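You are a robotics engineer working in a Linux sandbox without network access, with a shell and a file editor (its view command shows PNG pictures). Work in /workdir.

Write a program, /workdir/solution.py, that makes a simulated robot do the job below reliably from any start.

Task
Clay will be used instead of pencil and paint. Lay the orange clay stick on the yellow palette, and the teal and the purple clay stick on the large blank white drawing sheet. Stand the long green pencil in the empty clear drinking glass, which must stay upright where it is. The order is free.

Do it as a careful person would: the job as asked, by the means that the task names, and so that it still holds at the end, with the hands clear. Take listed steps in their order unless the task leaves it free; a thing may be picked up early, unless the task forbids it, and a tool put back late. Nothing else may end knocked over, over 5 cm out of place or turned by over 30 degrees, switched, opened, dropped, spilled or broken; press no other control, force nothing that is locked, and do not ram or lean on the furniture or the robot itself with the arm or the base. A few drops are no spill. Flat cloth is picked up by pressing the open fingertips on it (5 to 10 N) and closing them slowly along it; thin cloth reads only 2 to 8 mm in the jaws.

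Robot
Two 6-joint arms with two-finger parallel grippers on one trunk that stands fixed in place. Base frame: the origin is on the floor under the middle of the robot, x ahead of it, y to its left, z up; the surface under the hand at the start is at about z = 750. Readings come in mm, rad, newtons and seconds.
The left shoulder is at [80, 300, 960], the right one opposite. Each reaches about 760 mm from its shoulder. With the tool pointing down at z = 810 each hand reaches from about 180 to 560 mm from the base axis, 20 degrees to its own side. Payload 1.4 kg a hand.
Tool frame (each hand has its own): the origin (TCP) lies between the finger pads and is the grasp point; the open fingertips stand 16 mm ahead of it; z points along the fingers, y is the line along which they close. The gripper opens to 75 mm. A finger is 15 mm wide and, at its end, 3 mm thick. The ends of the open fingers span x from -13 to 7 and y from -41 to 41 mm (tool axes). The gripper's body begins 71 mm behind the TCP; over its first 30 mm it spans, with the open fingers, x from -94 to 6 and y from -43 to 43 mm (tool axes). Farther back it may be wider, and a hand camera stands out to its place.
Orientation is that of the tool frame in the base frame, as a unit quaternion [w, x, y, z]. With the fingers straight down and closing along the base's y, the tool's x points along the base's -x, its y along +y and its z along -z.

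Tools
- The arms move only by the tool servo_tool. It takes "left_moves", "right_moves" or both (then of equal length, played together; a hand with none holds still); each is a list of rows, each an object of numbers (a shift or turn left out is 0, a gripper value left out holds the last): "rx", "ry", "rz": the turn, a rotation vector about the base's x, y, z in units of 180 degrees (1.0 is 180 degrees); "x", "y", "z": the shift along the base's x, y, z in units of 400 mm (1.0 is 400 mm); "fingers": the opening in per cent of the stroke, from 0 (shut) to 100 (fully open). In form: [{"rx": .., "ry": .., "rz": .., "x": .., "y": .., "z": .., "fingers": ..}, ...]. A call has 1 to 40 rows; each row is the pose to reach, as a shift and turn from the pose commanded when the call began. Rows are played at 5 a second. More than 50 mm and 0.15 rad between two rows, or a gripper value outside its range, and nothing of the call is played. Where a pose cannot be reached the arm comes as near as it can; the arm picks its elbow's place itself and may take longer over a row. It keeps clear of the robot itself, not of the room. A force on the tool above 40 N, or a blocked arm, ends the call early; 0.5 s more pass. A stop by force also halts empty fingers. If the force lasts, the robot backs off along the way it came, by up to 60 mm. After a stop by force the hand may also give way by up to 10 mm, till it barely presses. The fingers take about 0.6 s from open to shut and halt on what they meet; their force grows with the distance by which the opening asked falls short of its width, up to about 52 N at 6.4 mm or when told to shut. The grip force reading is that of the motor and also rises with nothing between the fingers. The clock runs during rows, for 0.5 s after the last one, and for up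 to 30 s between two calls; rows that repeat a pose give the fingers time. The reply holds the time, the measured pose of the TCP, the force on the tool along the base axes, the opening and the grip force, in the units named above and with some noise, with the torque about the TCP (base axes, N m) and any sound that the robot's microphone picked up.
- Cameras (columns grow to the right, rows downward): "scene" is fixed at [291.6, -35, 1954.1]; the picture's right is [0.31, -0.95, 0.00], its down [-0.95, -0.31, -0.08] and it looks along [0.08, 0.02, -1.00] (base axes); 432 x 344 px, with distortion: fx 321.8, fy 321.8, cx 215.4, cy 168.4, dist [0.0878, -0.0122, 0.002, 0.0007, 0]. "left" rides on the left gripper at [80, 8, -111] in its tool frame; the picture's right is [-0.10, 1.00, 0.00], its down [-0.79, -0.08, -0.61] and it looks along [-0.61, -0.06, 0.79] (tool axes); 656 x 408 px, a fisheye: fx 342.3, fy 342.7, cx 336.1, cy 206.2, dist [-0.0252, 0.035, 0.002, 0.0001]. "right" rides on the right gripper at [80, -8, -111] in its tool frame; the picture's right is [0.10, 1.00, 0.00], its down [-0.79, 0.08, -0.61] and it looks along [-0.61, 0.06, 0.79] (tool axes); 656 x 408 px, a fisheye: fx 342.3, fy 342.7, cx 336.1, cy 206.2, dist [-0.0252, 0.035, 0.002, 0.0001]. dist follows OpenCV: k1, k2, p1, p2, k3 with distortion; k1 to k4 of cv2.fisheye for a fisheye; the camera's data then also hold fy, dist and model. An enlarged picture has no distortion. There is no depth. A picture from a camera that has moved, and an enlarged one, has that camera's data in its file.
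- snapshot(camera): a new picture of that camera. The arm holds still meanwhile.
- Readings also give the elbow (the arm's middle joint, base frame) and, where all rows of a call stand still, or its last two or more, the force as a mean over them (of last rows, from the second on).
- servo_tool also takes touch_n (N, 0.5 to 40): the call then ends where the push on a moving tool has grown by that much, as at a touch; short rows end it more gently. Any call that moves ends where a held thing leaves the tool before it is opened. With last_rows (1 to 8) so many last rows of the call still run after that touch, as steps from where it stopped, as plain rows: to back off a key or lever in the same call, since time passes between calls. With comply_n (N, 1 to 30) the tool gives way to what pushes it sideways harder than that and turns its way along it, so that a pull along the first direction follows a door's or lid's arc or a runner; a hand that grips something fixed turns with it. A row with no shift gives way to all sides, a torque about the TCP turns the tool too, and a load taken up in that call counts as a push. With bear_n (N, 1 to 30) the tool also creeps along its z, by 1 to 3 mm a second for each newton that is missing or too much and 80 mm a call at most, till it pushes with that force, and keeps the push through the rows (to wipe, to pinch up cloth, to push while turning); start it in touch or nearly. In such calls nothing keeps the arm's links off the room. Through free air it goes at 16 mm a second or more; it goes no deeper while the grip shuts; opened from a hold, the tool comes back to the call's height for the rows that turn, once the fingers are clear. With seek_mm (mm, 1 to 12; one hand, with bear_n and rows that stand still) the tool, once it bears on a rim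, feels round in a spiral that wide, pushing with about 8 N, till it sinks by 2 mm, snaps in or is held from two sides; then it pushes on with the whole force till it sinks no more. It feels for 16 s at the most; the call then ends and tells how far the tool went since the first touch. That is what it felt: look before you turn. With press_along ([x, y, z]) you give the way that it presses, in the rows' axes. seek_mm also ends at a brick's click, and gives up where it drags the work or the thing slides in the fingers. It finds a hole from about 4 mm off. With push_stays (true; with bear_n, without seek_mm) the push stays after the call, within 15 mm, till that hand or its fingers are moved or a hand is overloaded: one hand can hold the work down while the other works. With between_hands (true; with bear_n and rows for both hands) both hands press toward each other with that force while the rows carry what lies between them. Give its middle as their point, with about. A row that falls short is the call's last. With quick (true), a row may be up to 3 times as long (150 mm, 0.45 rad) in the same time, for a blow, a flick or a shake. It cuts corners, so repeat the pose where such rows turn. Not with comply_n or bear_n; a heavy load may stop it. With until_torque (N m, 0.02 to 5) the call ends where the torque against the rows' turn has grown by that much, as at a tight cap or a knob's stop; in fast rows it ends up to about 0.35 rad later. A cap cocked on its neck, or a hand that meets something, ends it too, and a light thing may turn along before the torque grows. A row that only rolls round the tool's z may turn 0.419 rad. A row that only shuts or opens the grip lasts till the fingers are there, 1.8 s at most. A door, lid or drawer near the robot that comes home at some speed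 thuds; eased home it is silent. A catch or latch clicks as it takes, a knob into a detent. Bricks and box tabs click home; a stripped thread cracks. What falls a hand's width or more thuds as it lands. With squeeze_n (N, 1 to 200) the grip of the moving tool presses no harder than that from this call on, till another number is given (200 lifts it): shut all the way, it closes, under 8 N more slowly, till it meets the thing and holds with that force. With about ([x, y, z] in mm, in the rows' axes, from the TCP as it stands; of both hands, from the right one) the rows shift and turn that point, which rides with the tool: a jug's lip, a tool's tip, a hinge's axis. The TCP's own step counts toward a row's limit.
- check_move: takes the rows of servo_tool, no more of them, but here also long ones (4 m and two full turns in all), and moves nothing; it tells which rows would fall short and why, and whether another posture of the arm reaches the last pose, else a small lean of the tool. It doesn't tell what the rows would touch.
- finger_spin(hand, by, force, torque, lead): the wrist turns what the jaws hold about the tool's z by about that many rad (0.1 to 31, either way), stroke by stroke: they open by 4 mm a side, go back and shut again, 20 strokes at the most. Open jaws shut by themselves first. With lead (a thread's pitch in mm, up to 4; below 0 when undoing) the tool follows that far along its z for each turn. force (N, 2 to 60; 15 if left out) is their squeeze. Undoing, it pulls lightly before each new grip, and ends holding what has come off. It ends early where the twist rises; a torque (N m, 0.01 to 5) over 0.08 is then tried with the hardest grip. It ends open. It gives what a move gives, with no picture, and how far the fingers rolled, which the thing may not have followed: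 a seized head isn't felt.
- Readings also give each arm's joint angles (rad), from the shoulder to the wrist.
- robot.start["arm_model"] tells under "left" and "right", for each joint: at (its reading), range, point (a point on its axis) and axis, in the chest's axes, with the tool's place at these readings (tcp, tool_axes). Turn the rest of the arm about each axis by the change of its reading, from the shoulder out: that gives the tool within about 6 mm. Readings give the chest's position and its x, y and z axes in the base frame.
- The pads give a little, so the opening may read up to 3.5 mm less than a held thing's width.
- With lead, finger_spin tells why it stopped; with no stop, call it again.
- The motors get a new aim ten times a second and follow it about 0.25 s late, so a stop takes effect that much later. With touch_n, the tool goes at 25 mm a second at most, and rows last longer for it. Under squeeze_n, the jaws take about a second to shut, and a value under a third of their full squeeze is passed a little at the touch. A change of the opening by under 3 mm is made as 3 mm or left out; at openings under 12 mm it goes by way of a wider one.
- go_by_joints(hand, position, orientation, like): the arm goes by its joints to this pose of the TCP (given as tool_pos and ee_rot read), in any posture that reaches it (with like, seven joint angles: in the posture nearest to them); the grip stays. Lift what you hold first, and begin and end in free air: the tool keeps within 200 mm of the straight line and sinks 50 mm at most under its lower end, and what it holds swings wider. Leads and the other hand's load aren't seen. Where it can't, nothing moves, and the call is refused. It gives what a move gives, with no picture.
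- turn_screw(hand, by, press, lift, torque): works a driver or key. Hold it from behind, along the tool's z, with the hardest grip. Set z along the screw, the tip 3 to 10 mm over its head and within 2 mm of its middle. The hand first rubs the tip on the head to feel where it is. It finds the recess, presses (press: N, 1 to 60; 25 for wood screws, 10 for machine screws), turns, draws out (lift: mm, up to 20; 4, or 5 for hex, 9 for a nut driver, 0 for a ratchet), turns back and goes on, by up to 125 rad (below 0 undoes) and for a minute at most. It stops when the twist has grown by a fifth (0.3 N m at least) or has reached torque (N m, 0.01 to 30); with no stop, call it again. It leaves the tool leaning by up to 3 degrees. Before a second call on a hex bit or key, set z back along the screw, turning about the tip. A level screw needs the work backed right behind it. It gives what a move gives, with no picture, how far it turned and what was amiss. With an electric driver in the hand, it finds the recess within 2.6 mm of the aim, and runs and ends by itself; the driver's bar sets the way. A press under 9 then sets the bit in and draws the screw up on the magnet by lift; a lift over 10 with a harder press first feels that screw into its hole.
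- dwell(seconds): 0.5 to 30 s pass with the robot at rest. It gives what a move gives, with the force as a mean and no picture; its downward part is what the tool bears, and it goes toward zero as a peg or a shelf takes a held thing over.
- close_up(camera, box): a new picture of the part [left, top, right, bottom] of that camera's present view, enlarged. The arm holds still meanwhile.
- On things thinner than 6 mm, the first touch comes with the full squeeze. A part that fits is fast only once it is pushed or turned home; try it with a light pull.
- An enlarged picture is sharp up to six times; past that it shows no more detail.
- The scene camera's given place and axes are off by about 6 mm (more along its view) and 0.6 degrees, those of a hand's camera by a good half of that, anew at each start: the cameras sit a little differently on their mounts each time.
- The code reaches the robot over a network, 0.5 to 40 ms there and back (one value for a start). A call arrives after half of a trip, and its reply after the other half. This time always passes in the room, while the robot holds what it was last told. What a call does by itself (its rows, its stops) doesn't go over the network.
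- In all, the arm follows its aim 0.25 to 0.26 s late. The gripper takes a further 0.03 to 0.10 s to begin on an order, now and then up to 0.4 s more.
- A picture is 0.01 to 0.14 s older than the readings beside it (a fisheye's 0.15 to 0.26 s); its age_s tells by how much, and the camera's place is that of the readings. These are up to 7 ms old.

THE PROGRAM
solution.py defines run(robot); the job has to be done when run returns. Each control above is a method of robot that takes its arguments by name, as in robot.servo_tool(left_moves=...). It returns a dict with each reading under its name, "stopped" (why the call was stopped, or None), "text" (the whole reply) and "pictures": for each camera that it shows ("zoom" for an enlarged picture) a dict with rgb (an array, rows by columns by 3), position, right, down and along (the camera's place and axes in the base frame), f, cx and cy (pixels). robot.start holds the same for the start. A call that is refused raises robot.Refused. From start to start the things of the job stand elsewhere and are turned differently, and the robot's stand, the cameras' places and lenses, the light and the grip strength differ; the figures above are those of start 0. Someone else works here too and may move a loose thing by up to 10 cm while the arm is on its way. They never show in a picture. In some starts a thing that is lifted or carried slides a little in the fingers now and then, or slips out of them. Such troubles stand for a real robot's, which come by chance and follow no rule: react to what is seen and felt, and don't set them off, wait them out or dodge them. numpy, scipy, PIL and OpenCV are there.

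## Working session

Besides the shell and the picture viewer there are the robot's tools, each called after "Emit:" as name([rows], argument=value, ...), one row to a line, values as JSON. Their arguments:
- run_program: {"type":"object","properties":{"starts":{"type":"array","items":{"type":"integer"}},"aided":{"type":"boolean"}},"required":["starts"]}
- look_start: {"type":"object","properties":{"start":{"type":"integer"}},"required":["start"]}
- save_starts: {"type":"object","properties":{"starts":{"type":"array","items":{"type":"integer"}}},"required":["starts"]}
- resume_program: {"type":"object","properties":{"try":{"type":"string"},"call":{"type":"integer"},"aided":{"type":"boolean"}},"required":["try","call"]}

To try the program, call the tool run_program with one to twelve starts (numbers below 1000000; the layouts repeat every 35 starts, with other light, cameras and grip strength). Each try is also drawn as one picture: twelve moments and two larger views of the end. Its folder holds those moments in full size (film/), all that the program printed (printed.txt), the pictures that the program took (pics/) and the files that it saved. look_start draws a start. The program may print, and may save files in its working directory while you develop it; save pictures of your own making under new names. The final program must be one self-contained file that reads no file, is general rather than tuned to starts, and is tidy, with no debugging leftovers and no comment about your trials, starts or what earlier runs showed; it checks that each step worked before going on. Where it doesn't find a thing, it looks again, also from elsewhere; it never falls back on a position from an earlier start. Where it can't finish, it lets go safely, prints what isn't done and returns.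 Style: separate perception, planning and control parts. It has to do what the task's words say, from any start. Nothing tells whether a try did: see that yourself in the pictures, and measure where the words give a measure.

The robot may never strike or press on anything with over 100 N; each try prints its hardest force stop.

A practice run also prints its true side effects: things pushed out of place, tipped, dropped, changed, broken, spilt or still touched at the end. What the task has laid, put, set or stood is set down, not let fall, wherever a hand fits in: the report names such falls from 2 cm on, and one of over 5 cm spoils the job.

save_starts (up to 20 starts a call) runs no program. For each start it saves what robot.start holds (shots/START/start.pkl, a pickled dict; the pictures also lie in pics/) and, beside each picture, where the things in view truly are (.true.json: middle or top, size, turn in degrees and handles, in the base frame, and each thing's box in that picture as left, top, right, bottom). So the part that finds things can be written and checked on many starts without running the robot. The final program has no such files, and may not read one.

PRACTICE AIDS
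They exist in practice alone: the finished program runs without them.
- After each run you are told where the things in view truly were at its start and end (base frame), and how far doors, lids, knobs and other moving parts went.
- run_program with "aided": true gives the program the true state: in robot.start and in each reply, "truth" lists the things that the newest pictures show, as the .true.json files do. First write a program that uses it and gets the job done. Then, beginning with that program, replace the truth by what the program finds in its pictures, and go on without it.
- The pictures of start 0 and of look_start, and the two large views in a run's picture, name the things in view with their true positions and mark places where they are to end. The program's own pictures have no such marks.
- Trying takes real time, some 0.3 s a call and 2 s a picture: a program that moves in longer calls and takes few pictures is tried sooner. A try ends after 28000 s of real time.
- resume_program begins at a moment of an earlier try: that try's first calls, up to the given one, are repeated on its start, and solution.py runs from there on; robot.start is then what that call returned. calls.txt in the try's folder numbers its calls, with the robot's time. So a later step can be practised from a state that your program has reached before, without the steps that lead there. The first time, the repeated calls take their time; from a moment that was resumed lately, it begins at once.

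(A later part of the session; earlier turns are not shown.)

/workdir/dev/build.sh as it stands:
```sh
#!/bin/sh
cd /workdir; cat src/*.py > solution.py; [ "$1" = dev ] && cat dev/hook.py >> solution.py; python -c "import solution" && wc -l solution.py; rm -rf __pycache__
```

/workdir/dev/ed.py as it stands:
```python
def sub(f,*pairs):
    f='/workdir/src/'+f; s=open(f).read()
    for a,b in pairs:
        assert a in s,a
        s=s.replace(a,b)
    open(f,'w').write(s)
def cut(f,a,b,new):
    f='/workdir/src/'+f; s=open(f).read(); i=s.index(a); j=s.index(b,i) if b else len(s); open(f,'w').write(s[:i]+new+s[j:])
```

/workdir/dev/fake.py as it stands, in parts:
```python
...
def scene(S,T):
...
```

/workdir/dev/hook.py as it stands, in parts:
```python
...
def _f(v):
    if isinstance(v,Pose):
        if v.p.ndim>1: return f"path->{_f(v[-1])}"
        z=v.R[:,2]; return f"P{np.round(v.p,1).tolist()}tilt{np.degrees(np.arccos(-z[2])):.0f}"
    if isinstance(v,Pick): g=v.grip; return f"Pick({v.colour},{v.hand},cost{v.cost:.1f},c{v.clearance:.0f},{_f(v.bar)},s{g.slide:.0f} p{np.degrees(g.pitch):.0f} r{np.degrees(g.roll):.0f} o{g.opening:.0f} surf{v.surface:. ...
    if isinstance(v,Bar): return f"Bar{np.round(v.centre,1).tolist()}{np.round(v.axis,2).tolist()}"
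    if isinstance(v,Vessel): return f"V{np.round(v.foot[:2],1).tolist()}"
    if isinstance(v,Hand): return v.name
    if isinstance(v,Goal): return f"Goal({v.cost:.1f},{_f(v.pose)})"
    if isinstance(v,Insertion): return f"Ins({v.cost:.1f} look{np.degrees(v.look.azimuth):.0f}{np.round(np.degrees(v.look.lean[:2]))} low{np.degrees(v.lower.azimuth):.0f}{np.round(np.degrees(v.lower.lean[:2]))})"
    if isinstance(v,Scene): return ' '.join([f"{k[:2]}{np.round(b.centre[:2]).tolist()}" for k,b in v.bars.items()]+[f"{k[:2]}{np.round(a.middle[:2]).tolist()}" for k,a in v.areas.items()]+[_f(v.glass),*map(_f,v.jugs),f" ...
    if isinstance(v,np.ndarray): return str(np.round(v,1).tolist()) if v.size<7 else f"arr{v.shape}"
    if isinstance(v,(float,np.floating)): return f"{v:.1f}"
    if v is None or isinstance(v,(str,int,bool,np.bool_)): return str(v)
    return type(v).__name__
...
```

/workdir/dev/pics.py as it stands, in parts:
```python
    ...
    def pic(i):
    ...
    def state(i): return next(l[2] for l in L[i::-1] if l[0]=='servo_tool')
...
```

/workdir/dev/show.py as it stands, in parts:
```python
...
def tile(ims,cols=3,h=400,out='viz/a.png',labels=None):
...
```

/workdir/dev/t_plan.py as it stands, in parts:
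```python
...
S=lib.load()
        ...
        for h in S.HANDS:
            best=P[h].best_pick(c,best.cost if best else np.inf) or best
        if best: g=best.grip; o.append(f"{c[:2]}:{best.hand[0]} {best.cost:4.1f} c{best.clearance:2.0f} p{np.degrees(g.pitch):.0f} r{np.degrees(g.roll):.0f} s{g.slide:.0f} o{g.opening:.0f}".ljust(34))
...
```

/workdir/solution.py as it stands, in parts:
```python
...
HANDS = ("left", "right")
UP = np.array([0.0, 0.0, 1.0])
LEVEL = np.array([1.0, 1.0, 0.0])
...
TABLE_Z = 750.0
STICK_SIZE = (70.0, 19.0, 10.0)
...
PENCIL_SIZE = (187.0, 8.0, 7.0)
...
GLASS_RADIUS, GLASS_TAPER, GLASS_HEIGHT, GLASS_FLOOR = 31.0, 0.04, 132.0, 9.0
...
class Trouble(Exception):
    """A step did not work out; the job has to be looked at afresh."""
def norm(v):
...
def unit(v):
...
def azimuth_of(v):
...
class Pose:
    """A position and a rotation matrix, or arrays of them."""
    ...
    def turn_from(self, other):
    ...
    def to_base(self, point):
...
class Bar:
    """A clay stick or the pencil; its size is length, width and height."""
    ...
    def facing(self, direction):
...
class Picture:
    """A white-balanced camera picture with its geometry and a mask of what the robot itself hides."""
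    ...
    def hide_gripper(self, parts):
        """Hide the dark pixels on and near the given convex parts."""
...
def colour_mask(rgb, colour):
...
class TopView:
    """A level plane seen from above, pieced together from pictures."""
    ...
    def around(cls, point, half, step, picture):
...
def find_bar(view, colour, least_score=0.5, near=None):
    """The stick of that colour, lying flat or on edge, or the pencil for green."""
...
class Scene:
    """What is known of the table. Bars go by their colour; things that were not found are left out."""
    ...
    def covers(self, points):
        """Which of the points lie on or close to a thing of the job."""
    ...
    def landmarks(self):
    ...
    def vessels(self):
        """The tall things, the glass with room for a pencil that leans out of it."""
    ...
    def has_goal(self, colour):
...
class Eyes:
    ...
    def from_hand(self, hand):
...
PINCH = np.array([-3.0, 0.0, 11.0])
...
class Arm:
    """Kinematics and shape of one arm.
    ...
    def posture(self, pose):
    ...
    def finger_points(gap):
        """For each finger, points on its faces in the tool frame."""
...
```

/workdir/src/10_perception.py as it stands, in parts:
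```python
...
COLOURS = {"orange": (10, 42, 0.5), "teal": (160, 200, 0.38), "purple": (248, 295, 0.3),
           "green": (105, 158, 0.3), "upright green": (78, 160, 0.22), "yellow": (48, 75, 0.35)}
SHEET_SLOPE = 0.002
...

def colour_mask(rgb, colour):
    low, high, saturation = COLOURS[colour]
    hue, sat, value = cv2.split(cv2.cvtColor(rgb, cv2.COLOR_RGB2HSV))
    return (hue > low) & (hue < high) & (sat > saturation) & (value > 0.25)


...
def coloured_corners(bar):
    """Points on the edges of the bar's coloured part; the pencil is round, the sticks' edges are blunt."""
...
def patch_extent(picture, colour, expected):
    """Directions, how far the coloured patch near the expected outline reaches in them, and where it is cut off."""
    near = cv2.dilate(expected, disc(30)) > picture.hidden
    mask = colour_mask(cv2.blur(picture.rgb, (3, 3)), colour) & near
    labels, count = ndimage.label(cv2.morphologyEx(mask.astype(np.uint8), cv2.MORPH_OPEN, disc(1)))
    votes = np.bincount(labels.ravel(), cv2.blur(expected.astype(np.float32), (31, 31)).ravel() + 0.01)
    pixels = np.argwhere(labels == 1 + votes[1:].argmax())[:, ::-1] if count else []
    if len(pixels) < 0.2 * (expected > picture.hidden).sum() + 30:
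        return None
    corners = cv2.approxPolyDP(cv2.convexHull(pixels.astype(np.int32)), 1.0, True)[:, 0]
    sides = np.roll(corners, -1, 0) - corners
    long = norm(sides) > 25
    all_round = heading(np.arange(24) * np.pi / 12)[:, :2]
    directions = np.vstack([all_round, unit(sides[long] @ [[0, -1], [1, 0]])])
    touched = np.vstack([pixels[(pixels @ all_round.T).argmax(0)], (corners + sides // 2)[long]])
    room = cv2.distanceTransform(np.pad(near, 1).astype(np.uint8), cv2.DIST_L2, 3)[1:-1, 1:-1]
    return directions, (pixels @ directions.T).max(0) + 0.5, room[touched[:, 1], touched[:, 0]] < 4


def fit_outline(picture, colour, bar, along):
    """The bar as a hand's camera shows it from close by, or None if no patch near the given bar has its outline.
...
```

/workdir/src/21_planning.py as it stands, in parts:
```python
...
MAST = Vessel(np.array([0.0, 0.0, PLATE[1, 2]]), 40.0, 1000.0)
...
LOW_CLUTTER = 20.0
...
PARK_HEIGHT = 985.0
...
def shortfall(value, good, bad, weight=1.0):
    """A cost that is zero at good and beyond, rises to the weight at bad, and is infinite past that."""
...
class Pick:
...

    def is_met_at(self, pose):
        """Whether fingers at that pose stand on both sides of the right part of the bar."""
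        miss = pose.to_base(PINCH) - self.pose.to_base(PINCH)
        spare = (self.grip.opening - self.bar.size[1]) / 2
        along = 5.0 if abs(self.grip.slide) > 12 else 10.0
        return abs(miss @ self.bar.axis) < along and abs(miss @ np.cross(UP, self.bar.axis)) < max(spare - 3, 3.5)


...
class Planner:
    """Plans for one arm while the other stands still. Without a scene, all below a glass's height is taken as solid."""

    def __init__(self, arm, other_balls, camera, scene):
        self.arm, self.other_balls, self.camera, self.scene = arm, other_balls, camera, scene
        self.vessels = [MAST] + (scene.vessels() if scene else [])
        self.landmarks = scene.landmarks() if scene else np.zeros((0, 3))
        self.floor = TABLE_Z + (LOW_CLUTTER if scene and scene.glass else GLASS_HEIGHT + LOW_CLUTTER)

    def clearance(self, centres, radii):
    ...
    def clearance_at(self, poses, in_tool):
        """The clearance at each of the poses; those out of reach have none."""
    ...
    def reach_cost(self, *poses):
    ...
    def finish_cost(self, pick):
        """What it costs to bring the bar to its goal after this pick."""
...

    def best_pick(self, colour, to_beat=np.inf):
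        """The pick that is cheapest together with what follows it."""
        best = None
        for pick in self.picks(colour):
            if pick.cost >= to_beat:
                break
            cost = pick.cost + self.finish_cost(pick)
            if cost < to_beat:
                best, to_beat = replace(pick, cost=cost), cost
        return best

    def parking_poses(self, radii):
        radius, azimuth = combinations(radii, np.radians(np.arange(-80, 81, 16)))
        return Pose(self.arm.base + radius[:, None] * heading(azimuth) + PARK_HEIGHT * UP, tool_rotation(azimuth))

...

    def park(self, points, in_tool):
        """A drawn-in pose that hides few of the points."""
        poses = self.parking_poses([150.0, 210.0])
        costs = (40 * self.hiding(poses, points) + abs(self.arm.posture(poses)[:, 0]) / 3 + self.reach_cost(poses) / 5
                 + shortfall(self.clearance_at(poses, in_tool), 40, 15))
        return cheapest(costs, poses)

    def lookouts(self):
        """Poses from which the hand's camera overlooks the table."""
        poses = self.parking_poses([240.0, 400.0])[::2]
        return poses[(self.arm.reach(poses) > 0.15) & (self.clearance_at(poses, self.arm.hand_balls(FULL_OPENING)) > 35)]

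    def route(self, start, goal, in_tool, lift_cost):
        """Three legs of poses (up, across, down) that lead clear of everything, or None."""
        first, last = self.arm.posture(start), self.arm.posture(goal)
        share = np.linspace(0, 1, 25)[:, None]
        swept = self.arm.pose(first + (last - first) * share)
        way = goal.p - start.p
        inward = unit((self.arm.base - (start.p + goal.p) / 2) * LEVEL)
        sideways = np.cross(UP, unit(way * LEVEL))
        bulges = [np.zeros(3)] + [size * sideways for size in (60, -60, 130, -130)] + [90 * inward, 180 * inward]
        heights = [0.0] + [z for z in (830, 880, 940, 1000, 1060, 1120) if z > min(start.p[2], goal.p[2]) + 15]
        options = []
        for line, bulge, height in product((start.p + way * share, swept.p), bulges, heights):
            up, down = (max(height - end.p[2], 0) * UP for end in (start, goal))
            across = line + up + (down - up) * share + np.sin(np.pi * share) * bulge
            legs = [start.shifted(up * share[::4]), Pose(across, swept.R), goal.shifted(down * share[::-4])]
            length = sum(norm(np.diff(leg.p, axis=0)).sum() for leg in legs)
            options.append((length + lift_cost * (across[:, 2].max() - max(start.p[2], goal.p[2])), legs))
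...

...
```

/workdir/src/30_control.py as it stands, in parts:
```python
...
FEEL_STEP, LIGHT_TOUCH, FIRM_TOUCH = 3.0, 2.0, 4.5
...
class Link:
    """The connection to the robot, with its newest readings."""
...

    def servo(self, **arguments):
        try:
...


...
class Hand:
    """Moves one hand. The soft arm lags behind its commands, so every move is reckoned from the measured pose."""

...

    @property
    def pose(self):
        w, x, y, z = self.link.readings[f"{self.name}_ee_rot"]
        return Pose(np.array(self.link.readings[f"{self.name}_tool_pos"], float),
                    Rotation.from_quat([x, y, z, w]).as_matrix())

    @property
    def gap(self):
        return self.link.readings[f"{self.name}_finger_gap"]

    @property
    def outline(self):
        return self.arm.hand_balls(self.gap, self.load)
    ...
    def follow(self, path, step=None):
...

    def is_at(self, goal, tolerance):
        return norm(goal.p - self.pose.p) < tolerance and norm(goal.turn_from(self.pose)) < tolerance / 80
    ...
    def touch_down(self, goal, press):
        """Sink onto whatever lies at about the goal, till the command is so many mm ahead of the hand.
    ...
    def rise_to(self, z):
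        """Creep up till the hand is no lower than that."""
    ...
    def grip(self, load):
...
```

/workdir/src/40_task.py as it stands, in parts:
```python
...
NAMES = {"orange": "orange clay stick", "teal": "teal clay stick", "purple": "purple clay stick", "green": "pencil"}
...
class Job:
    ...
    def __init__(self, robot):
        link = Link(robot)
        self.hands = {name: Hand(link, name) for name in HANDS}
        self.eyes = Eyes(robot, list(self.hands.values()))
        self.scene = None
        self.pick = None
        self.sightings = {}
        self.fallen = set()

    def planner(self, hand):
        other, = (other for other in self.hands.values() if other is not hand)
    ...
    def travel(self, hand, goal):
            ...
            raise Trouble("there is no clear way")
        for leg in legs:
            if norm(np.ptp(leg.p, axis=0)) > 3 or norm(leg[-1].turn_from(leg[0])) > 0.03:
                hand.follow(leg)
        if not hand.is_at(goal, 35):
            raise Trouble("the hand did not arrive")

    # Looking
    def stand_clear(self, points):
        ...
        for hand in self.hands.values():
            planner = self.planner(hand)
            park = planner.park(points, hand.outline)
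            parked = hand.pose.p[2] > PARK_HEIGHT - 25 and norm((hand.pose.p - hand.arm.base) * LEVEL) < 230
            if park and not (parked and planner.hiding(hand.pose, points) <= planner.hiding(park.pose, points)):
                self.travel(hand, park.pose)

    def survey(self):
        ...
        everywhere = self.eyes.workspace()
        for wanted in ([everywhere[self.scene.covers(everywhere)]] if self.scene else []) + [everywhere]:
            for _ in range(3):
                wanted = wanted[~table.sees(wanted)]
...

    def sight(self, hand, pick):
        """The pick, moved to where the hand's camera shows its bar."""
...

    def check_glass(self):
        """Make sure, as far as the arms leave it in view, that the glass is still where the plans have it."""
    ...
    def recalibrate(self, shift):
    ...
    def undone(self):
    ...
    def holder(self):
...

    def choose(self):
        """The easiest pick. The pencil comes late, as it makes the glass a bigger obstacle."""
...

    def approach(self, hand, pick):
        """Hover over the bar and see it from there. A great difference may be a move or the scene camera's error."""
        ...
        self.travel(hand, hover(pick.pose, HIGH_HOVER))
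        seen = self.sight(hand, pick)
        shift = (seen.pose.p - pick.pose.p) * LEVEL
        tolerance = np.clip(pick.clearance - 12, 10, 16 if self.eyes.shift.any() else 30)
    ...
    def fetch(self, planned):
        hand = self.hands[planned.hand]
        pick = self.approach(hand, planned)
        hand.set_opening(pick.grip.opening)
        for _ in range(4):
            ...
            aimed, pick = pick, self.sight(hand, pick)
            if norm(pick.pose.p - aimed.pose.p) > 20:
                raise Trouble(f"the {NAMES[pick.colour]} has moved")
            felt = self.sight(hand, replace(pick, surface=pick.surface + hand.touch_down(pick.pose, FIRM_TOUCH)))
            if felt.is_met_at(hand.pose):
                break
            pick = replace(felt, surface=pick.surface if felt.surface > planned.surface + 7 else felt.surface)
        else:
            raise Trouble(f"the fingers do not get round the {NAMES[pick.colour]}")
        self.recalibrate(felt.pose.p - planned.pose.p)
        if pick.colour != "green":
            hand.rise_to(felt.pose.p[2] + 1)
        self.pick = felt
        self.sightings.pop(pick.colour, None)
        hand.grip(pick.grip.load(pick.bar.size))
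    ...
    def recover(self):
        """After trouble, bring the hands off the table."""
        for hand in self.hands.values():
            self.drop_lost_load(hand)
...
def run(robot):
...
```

```bash
cd /workdir && python - <<'E'
import sys; sys.path.insert(0,'dev')
from ed import sub,cut
cut('21_planning.py','    def best_pick(self','    def parking_poses','''    def best_pick(self, colour, handicap, to_beat):
        """The pick that is cheapest together with what follows it and with its handicap."""
        best = None
        picks = [replace(pick, cost=pick.cost + handicap(pick)) for pick in self.picks(colour)]
        for pick in sorted(picks, key=lambda pick: pick.cost):
            if pick.cost >= to_beat:
                break
            cost = pick.cost + self.finish_cost(pick)
            if cost < to_beat:
                best, to_beat = replace(pick, cost=cost), cost
        return best

''')
cut('21_planning.py','    def park(self','    def lookouts','''    def way_to_park(self, start, points, in_tool):
        """The route to a drawn-in pose that hides few of the points; none if the arm is as well off where it is."""
        poses = self.parking_poses([150.0, 210.0])
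        hiding = self.hiding(poses, points)
        costs = (40 * hiding + abs(self.arm.posture(poses)[:, 0]) / 3 + self.reach_cost(poses) / 5
                 + shortfall(self.clearance_at(poses, in_tool), 50, 22, 3))
        parked = start.p[2] > PARK_HEIGHT - 25 and norm((start.p - self.arm.base) * LEVEL) < 230
        for i in np.argsort(costs)[:min(6, np.isfinite(costs).sum())]:
            if parked and self.hiding(start, points) <= hiding[i]:
                break
            legs = self.route(start, poses[i], in_tool)
            if legs:
                return legs
        return []

''')
sub('21_planning.py',
('''    """Plans for one arm while the other stands still. Without a scene, all below a glass's height is taken as solid."""''',
 '''    """Plans for one arm while the other stands still. Till the glass is found, all below its height is solid."""'''),
("        self.vessels = [MAST] + (scene.vessels() if scene else [])\n        self.landmarks = scene.landmarks() if scene else np.zeros((0, 3))\n        self.floor = TABLE_Z + (LOW_CLUTTER if scene and scene.glass else GLASS_HEIGHT + LOW_CLUTTER)",
 "        self.vessels, self.landmarks = [MAST, *scene.vessels()], scene.landmarks()\n        self.floor = TABLE_Z + LOW_CLUTTER + (0.0 if scene.glass else GLASS_HEIGHT)"),
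("    def route(self, start, goal, in_tool, lift_cost):","    def route(self, start, goal, in_tool, lift_cost=0.0):"),
('''    def is_met_at(self, pose):
        """Whether fingers at that pose stand on both sides of the right part of the bar."""
        miss = pose.to_base(PINCH) - self.pose.to_base(PINCH)
        spare = (self.grip.opening - self.bar.size[1]) / 2
        along = 5.0 if abs(self.grip.slide) > 12 else 10.0
        return abs(miss @ self.bar.axis) < along and abs(miss @ np.cross(UP, self.bar.axis)) < max(spare - 3, 3.5)
''','''    @property
    def kind(self):
        return self.colour, self.hand, round(self.grip.pitch, 2)

    def is_met_at(self, pose):
        """Whether fingers at that pose stand on both sides of the right part of the bar."""
        miss = pose.to_base(PINCH) - self.pose.to_base(PINCH)
        spare = (self.grip.opening - self.bar.size[1]) / 2
        along = 6.0 if abs(self.grip.slide) > 12 else 10.0
        return (abs([miss @ self.bar.axis, miss @ np.cross(UP, self.bar.axis), miss[2]] * np.ones(3))
                < [along, max(spare - 3, 3.5), 7.0]).all()
'''),
("abs([miss @ self.bar.axis, miss @ np.cross(UP, self.bar.axis), miss[2]] * np.ones(3))\n                < [along, max(spare - 3, 3.5), 7.0]).all()",
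 "abs(miss @ np.transpose([self.bar.axis, np.cross(UP, self.bar.axis), UP]))\n                < [along, max(spare - 3, 3.5), 7.0]).all()"),
)
sub('30_control.py',
('''    def is_at(self, goal, tolerance):''','''    def travel(self, legs):
        for leg in legs:
            if norm(np.ptp(leg.p, axis=0)) > 3 or norm(leg[-1].turn_from(leg[0])) > 0.03:
                self.follow(leg)
        if legs and not self.is_at(legs[-1][-1], 35):
            raise Trouble("the hand did not arrive")

    def is_at(self, goal, tolerance):'''),
('''    def servo(self, **arguments):''','''    def wait(self, seconds):
        self.readings = self.robot.dwell(seconds=seconds)

    def servo(self, **arguments):'''),
)
sub('40_task.py',
("        link = Link(robot)\n        self.hands = {name: Hand(link, name) for name in HANDS}","        self.link = Link(robot)\n        self.hands = {name: Hand(self.link, name) for name in HANDS}"),
("        self.scene = None\n","        self.scene = Scene()\n"),
("        self.fallen = set()\n","        self.fallen = set()\n        self.attempts = Counter()\n"),
('''        for leg in legs:
            if norm(np.ptp(leg.p, axis=0)) > 3 or norm(leg[-1].turn_from(leg[0])) > 0.03:
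                hand.follow(leg)
        if not hand.is_at(goal, 35):
            raise Trouble("the hand did not arrive")
''','''        hand.travel(legs)
'''),
('''            planner = self.planner(hand)
            park = planner.park(points, hand.outline)
            parked = hand.pose.p[2] > PARK_HEIGHT - 25 and norm((hand.pose.p - hand.arm.base) * LEVEL) < 230
            if park and not (parked and planner.hiding(hand.pose, points) <= planner.hiding(park.pose, points)):
                self.travel(hand, park.pose)
''','''            hand.travel(self.planner(hand).way_to_park(hand.pose, points, hand.outline))
'''),
("        for wanted in ([everywhere[self.scene.covers(everywhere)]] if self.scene else []) + [everywhere]:\n",
 "        known = everywhere[self.scene.covers(everywhere)]\n        for wanted in (known, everywhere) if len(known) > 3 else (everywhere,):\n"),
)
cut('40_task.py','    def sight(self','    def check_glass','''    def sight(self, hand, pick, search=False):
        """The pick, moved to where the hand's camera shows its bar."""
        picture, size = self.eyes.from_hand(hand), pick.bar.size
        bar = replace(pick.bar, centre=pick.bar.centre * LEVEL + (pick.surface + size[2] / 2) * UP)
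        if search:
            found = find_bar(TopView.around(bar.centre, 150, 0.8, picture), pick.colour, 0.2) or bar
            bar = replace(found.facing(bar.axis), size=size)
        bar = fit_outline(picture, pick.colour, bar, pick.grip.slide)
        if not bar:
            self.sightings.pop(pick.colour, None)
            raise Trouble(f"the {NAMES[pick.colour]} is not where it was")
        return replace(pick, bar=bar, surface=bar.centre[2] - size[2] / 2)

''')
cut('40_task.py','    def choose(self','    def approach','''    def handicap(self, pick):
        """The pencil comes late, as it makes the glass a bigger obstacle, and so does what has failed again and again."""
        tries = [sum(count for kind, count in self.attempts.items() if kind[:n] == pick.kind[:n]) for n in (1, 2, 3)]
        return 8.0 * (pick.colour == "green") + np.maximum(np.array(tries) - [2, 2, 1], 0) @ [2.0, 2.0, 3.0]

    def choose(self):
        best = None
        for colour, hand in product(self.undone(), self.hands.values()):
            if colour in self.scene.bars and self.scene.has_goal(colour):
                best = self.planner(hand).best_pick(colour, self.handicap, best.cost if best else np.inf) or best
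        return best

''')
sub('40_task.py',
("        seen = self.sight(hand, pick)\n        shift","        seen = self.sight(hand, pick, search=True)\n        shift"),
('''            if norm(pick.pose.p - aimed.pose.p) > 20:
                raise Trouble(f"the {NAMES[pick.colour]} has moved")
            felt = self.sight(hand, replace(pick, surface=pick.surface + hand.touch_down(pick.pose, FIRM_TOUCH)))
            if felt.is_met_at(hand.pose):
                break
            pick = replace(felt, surface=pick.surface if felt.surface > planned.surface + 7 else felt.surface)
''','''            if norm(pick.pose.p - aimed.pose.p) > 28:
                raise Trouble(f"the {NAMES[pick.colour]} has moved")
            felt = pick.surface + hand.touch_down(pick.pose, FIRM_TOUCH)
            pick = self.sight(hand, pick)
            if pick.is_met_at(hand.pose):
                break
'''),
('''        self.recalibrate(felt.pose.p - planned.pose.p)
        if pick.colour != "green":
            hand.rise_to(felt.pose.p[2] + 1)
        self.pick = felt
''','''        self.pick = replace(pick, surface=felt)
        self.recalibrate(pick.pose.p - planned.pose.p)
        if pick.colour != "green":
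            hand.rise_to(self.pick.pose.p[2] + 1)
'''),
("        hand = self.hands[planned.hand]\n","        hand = self.hands[planned.hand]\n        self.attempts[planned.kind] += 1\n"),
('''        """After trouble, bring the hands off the table."""
''','''        """After trouble, find out what the fingers still hold, and bring the hands off the table."""
        if self.holder():
            self.link.wait(1.5)
'''),
)
E
sed -i 's/best=P\[h\].best_pick(c,best.cost if best else np.inf)/best=P[h].best_pick(c,lambda p:0,best.cost if best else np.inf)/' dev/t_plan.py
sed -i 's/np.arccos(-z\[2\])/np.arccos(np.clip(-z[2],-1,1))/' dev/hook.py
dev/build.sh dev
cat > dev/t_fit.py <<'E'
import sys,re,glob; sys.path[:0]=['/workdir','/workdir/dev']
import numpy as np,cv2
from solution import *
import solution as S
from pics import run
from show import tile
ims=[];lab=[];costs=[]
_ls=S.least_squares
def ls(*a,**k):
    r=_ls(*a,**k); costs.append(r); return r
S.least_squares=ls
for s in sys.argv[1:]:
    s,_,lim=s.partition(':'); L,pic,state=run(s); d=sorted(glob.glob('/workdir/runs/*'+s))[-1]; lim=lim and [int(x) for x in lim.split('-')]
    for l in open(d+'/trace.txt'):
        m=re.match(r'\s*(\d+) +sight\((\w+), Pick\((\w+),.*?Bar(\[.*?\])(\[.*?\]),s(\S+) p(\S+) .*?surf([\d.]+)\)\)(.*)',l)
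        if not m: continue
        i=int(m[1]); h=m[2]; col=m[3]; size=PENCIL_SIZE if col=='green' else STICK_SIZE
        if lim and not lim[0]<=i<=lim[1]: continue
        c=np.array(eval(m[4])); c[2]=float(m[8])+size[2]/2; bar=Bar(c,unit(np.array(eval(m[5]))),size)
        st=state(i); w,x,y,z=st[h+'_ee_rot']; pose=Pose(np.array(st[h+'_tool_pos']),Rotation.from_quat([x,y,z,w]).as_matrix())
        P=Picture(pic(i)); P.hide_gripper([pose.p+f@pose.R.T for f in Arm.finger_points(st[h+'_finger_gap'])])
        costs.clear(); b=fit_outline(P,col,bar,float(m[6])); old=re.search(r'Bar(\[.*?\])',m[9])
        print(s[-7:],i,col,'p',m[7],'z',pose.p[2],'prior',m[8],'->',b and (np.round(b.centre[:2],1).tolist(),'surf %.1f az %.1f'%(b.centre[2]-size[2]/2,np.degrees(azimuth_of(b.axis)))),costs and 'cost %.1f sl %.1f'%((costs[0].fun**2).sum(),costs[0].x[4]*3.4),'old',old and old[1][:13])
        im=pic(i)['rgb'][...,::-1].copy()
        cv2.drawContours(im,cv2.findContours((colour_mask(cv2.blur(P.rgb,(3,3)),col)).astype(np.uint8),0,1)[0],-1,(0,0,255),1)
        if b: cv2.drawContours(im,cv2.findContours(P.outline(coloured_corners(b)),0,1)[0],-1,(255,0,0),1)
        ims.append(im[0:300,220:450]); lab.append(f'{s[-2:]}:{i}')
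tile(ims[:27],9,230,labels=lab[:27])
E
python dev/t_fit.py 006_start3:160-200 007_start22:140-165 007_start34:160-200 007_start10:150-190 007_start21:70-90
```

```text
1613 solution.py
_start3 169 green p 0 z 853.2 prior 750.0 -> ([463.5, -35.9], 'surf 749.6 az -141.9') cost 0.9 sl -0.2 old [462.6, -36.3
_start3 174 green p 0 z 788.6 prior 750.0 -> ([465.2, -35.8], 'surf 749.5 az -141.1') cost 0.9 sl -0.2 old [464.0, -36.1
_start3 182 green p 0 z 772.0 prior 755.3 -> ([467.1, -33.7], 'surf 754.3 az -140.9') cost 1.5 sl -0.3 old [466.1, -34.0
start22 145 green p 32 z 841.8 prior 750.0 -> ([469.4, 286.5], 'surf 748.1 az -7.8') cost 4.9 sl -6.2 old [467.2, 286.8
start22 150 green p 32 z 791.6 prior 750.0 -> ([468.7, 284.0], 'surf 748.1 az -8.5') cost 15.6 sl -12.2 old None
start22 159 green p 32 z 842.8 prior 750.0 -> ([467.9, 286.9], 'surf 748.1 az -7.6') cost 5.6 sl -6.6 old [465.7, 287.3
start22 164 green p 32 z 791.3 prior 750.0 -> ([467.9, 282.5], 'surf 748.1 az -8.6') cost 16.2 sl -12.4 old None
start34 160 green p 32 z 841.9 prior 750.0 -> ([505.1, 273.3], 'surf 751.1 az -2.4') cost 2.7 sl 0.9 old [504.2, 273.1
start34 170 green p 32 z 841.7 prior 750.0 -> ([506.3, 274.9], 'surf 751.1 az -1.7') cost 3.7 sl 3.0 old [505.1, 274.7
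start34 174 green p 32 z 790.5 prior 750.0 -> ([505.8, 271.0], 'surf 749.1 az -2.8') cost 3.7 sl -3.5 old [503.1, 271.4
start34 182 green p 32 z 776.7 prior 756.8 -> None cost 61.0 sl -25.9 old None
start34 193 green p 32 z 842.1 prior 750.0 -> ([507.2, 273.7], 'surf 751.3 az -2.0') cost 2.1 sl 3.3 old [505.9, 273.8
start34 197 green p 32 z 790.4 prior 750.0 -> ([504.2, 271.1], 'surf 749.0 az -2.6') cost 2.4 sl -2.5 old [500.8, 271.4
start10 166 green p 22 z 850.3 prior 750.0 -> ([531.9, -24.4], 'surf 748.0 az 63.0') cost 4.4 sl -4.9 old [531.4, -25.8
start10 171 green p 22 z 790.4 prior 750.0 -> ([532.6, -23.0], 'surf 748.0 az 63.3') cost 22.0 sl -15.1 old None
start10 184 green p 22 z 847.9 prior 750.0 -> ([534.5, -23.7], 'surf 748.0 az 62.7') cost 5.0 sl -5.2 old [533.8, -25.0
start10 188 green p 22 z 792.6 prior 750.0 -> ([532.5, -23.0], 'surf 748.0 az 63.1') cost 16.8 sl -12.7 old None
start21 71 teal p 40 z 836.2 prior 750.0 -> ([634.5, 36.3], 'surf 755.0 az -38.3') cost 3.9 sl 4.5 old [635.6, 34.5,
start21 75 teal p 40 z 791.0 prior 750.0 -> ([620.6, 46.2], 'surf 759.9 az -37.5') cost 7.9 sl 2.2 old [628.2, 38.2,
start21 83 teal p 40 z 777.1 prior 758.8 -> ([619.3, 48.9], 'surf 761.3 az -37.5') cost 3.8 sl 1.8 old [618.1, 50.4,
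start21 88 teal p 40 z 786.8 prior 750.0 -> ([623.9, 47.2], 'surf 762.2 az -37.3') cost 8.4 sl 2.4 old [637.9, 36.2,
```

View /workdir/viz/a.png

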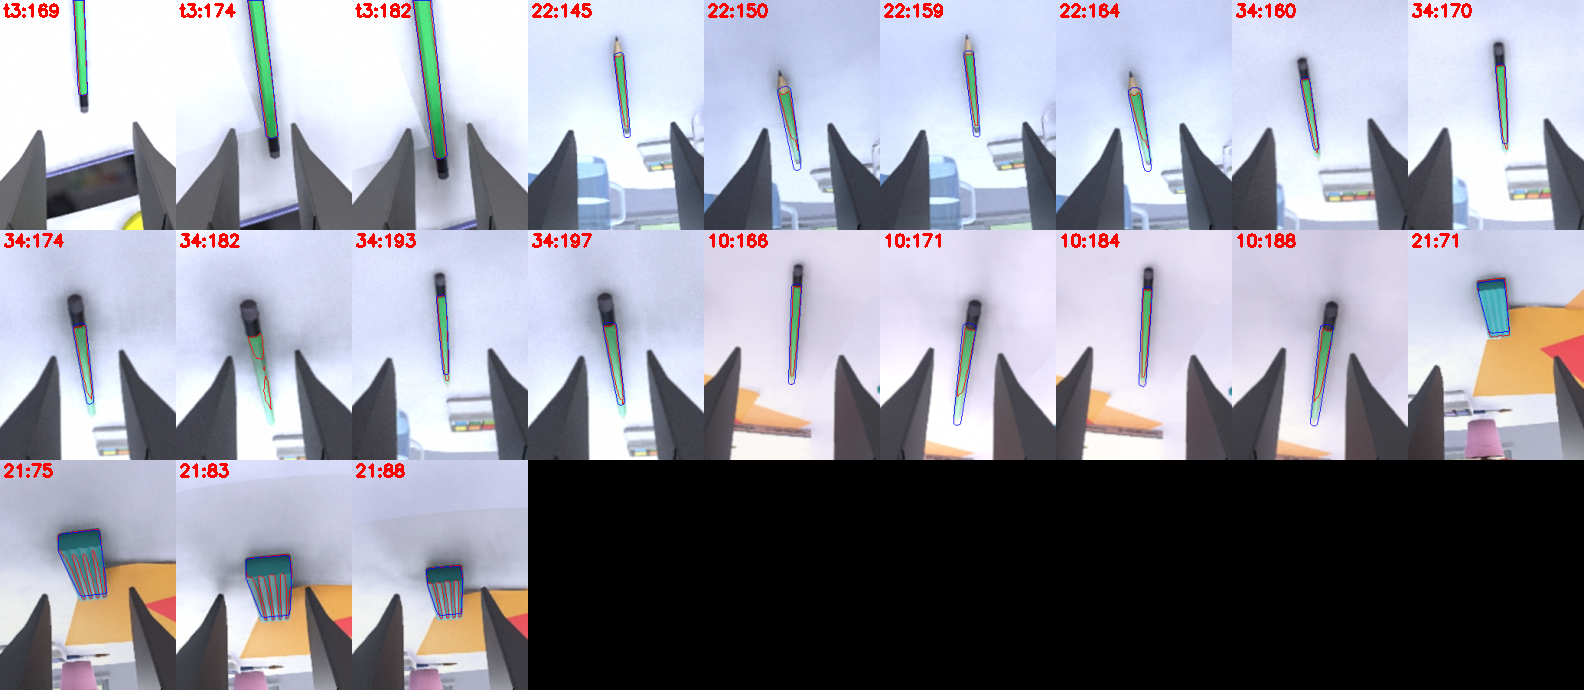

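```bash
cd /workdir && python - <<'E'
import sys; sys.path.insert(0,'dev')
from ed import sub,cut
sub('10_perception.py',
('''def colour_mask(rgb, colour):
    low, high, saturation = COLOURS[colour]''','''def colour_mask(rgb, colour, sheen=0.0):
    """Where the picture has that colour, which a sheen may have made paler by the given share."""
    low, high, saturation = COLOURS[colour]'''),
("(sat > saturation) & (value","(sat > saturation * (1 - sheen)) & (value"),
("colour_mask(cv2.blur(picture.rgb, (3, 3)), colour) & near","colour_mask(cv2.blur(picture.rgb, (3, 3)), colour, sheen=0.55 if colour == \"green\" else 0.3) & near"),
('"green": (105, 158, 0.3)','"green": (105, 160, 0.3)'),
)
E
dev/build.sh dev; sed -i 's/(3,3)),col))/(3,3)),col,.55 if col=="green" else .3))/' dev/t_fit.py
python dev/t_fit.py 006_start3:160-200 007_start22:140-165 007_start34:160-200 007_start10:150-190 007_start21:70-90 | cut -c1-120; cp viz/a.png viz/b.png;  python dev/t_fit.py 006_start3:0-160 007_start22:0-140 007_start34:0-160 007_start10:0-150 | awk '{print $1,$2,$3,$(NF-6),$(NF-5),$(NF-4),$(NF-3)}' | paste - - - ; cp viz/b.png viz/a.png
```

```text
1614 solution.py
_start3 169 green p 0 z 853.2 prior 750.0 -> ([463.6, -36.0], 'surf 749.9 az -141.9') cost 0.8 sl -0.2 old [462.6, -36.3
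_start3 174 green p 0 z 788.6 prior 750.0 -> ([465.4, -35.8], 'surf 749.8 az -141.2') cost 0.4 sl -0.1 old [464.0, -36.1
_start3 182 green p 0 z 772.0 prior 755.3 -> ([467.6, -33.1], 'surf 755.1 az -140.8') cost 0.5 sl -0.1 old [466.1, -34.0
start22 145 green p 32 z 841.8 prior 750.0 -> ([468.5, 286.5], 'surf 748.7 az -8.0') cost 3.3 sl -5.4 old [467.2, 286.8
start22 150 green p 32 z 791.6 prior 750.0 -> ([468.6, 284.3], 'surf 749.3 az -8.2') cost 4.4 sl -5.7 old None
start22 159 green p 32 z 842.8 prior 750.0 -> ([467.4, 286.9], 'surf 748.7 az -7.5') cost 3.6 sl -5.2 old [465.7, 287.3
start22 164 green p 32 z 791.3 prior 750.0 -> ([468.0, 283.1], 'surf 749.3 az -8.4') cost 4.0 sl -5.6 old None
start34 160 green p 32 z 841.9 prior 750.0 -> ([503.1, 273.6], 'surf 752.9 az -2.3') cost 3.4 sl 3.5 old [504.2, 273.1
start34 170 green p 32 z 841.7 prior 750.0 -> ([504.7, 274.7], 'surf 752.2 az -1.7') cost 2.8 sl 4.0 old [505.1, 274.7
start34 174 green p 32 z 790.5 prior 750.0 -> ([501.3, 272.1], 'surf 753.0 az -2.4') cost 4.9 sl 4.0 old [503.1, 271.4
start34 182 green p 32 z 776.7 prior 756.8 -> ([489.1, 271.7], 'surf 758.2 az -2.4') cost 6.2 sl 1.7 old None
start34 193 green p 32 z 842.1 prior 750.0 -> ([506.2, 273.9], 'surf 752.1 az -2.1') cost 2.8 sl 4.4 old [505.9, 273.8
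start34 197 green p 32 z 790.4 prior 750.0 -> ([499.7, 271.8], 'surf 752.7 az -2.5') cost 3.9 sl 3.9 old [500.8, 271.4
start10 166 green p 22 z 850.3 prior 750.0 -> ([531.6, -24.9], 'surf 748.6 az 62.7') cost 2.3 sl -3.9 old [531.4, -25.8
start10 171 green p 22 z 790.4 prior 750.0 -> ([533.3, -23.0], 'surf 749.3 az 62.6') cost 3.2 sl -3.9 old None
start10 184 green p 22 z 847.9 prior 750.0 -> ([534.3, -24.5], 'surf 748.8 az 62.6') cost 2.4 sl -4.0 old [533.8, -25.0
start10 188 green p 22 z 792.6 prior 750.0 -> ([532.8, -23.4], 'surf 749.2 az 62.6') cost 2.8 sl -4.0 old None
start21 71 teal p 40 z 836.2 prior 750.0 -> ([633.0, 37.0], 'surf 755.8 az -38.3') cost 4.8 sl 4.8 old [635.6, 34.5,
start21 75 teal p 40 z 791.0 prior 750.0 -> ([619.6, 46.8], 'surf 760.4 az -38.0') cost 7.0 sl 2.2 old [628.2, 38.2,
start21 83 teal p 40 z 777.1 prior 758.8 -> ([618.1, 49.6], 'surf 762.1 az -38.0') cost 2.9 sl 1.9 old [618.1, 50.4,
start21 88 teal p 40 z 786.8 prior 750.0 -> ([621.5, 48.8], 'surf 763.4 az -37.9') cost 9.0 sl 2.4 old [637.9, 36.2,
_start3 15 purple cost 4.5 sl -4.6	_start3 22 purple cost 3.9 sl -5.0	_start3 36 purple cost 3.0 sl -4.7
_start3 72 orange cost 2.8 sl -2.8	_start3 77 orange cost 2.1 sl -3.2	_start3 88 orange cost 2.5 sl -3.4
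_start3 120 teal cost 3.3 sl -4.6	_start3 125 teal cost 3.5 sl -4.3	_start3 136 teal cost 2.4 sl -3.1
start22 12 purple cost 1.7 sl -0.2	start22 16 purple cost 2.1 sl -0.6	start22 24 purple cost 3.2 sl -1.5
start22 54 teal cost 3.9 sl -4.0	start22 59 teal cost 3.6 sl -4.9	start22 69 teal cost 2.6 sl -4.0
start22 101 orange cost 3.0 sl -3.7	start22 105 orange cost 3.5 sl -4.2	start22 115 orange cost 2.3 sl -3.6
start34 16 purple cost 2.6 sl 0.4	start34 20 purple cost 2.8 sl -0.1	start34 28 purple cost 2.9 sl -0.9
start34 54 orange cost 2.9 sl 1.9	start34 64 orange cost 1.9 sl 1.6	start34 68 orange cost 2.2 sl 1.8
start34 77 orange cost 1.8 sl 1.5	start34 104 teal cost 4.3 sl 3.1	start34 117 teal cost 4.0 sl 1.8
start34 121 teal cost 3.5 sl 2.3	start34 129 teal cost 4.3 sl 1.8	start34 160 green cost 3.4 sl 3.5
start10 15 purple cost 1.7 sl -1.0	start10 19 purple cost 1.5 sl -0.8	start10 27 purple cost 2.0 sl -1.9
start10 59 teal cost 1.4 sl 0.5	start10 63 teal cost 2.8 sl -0.1	start10 71 teal cost 4.1 sl -0.3
start10 74 teal cost 1.3 sl 0.1	start10 83 teal cost 2.1 sl -0.3	start10 116 orange cost 1.5 sl -0.2
start10 120 orange cost 1.6 sl -0.3	start10 129 orange cost 2.6 sl -0.6	
```

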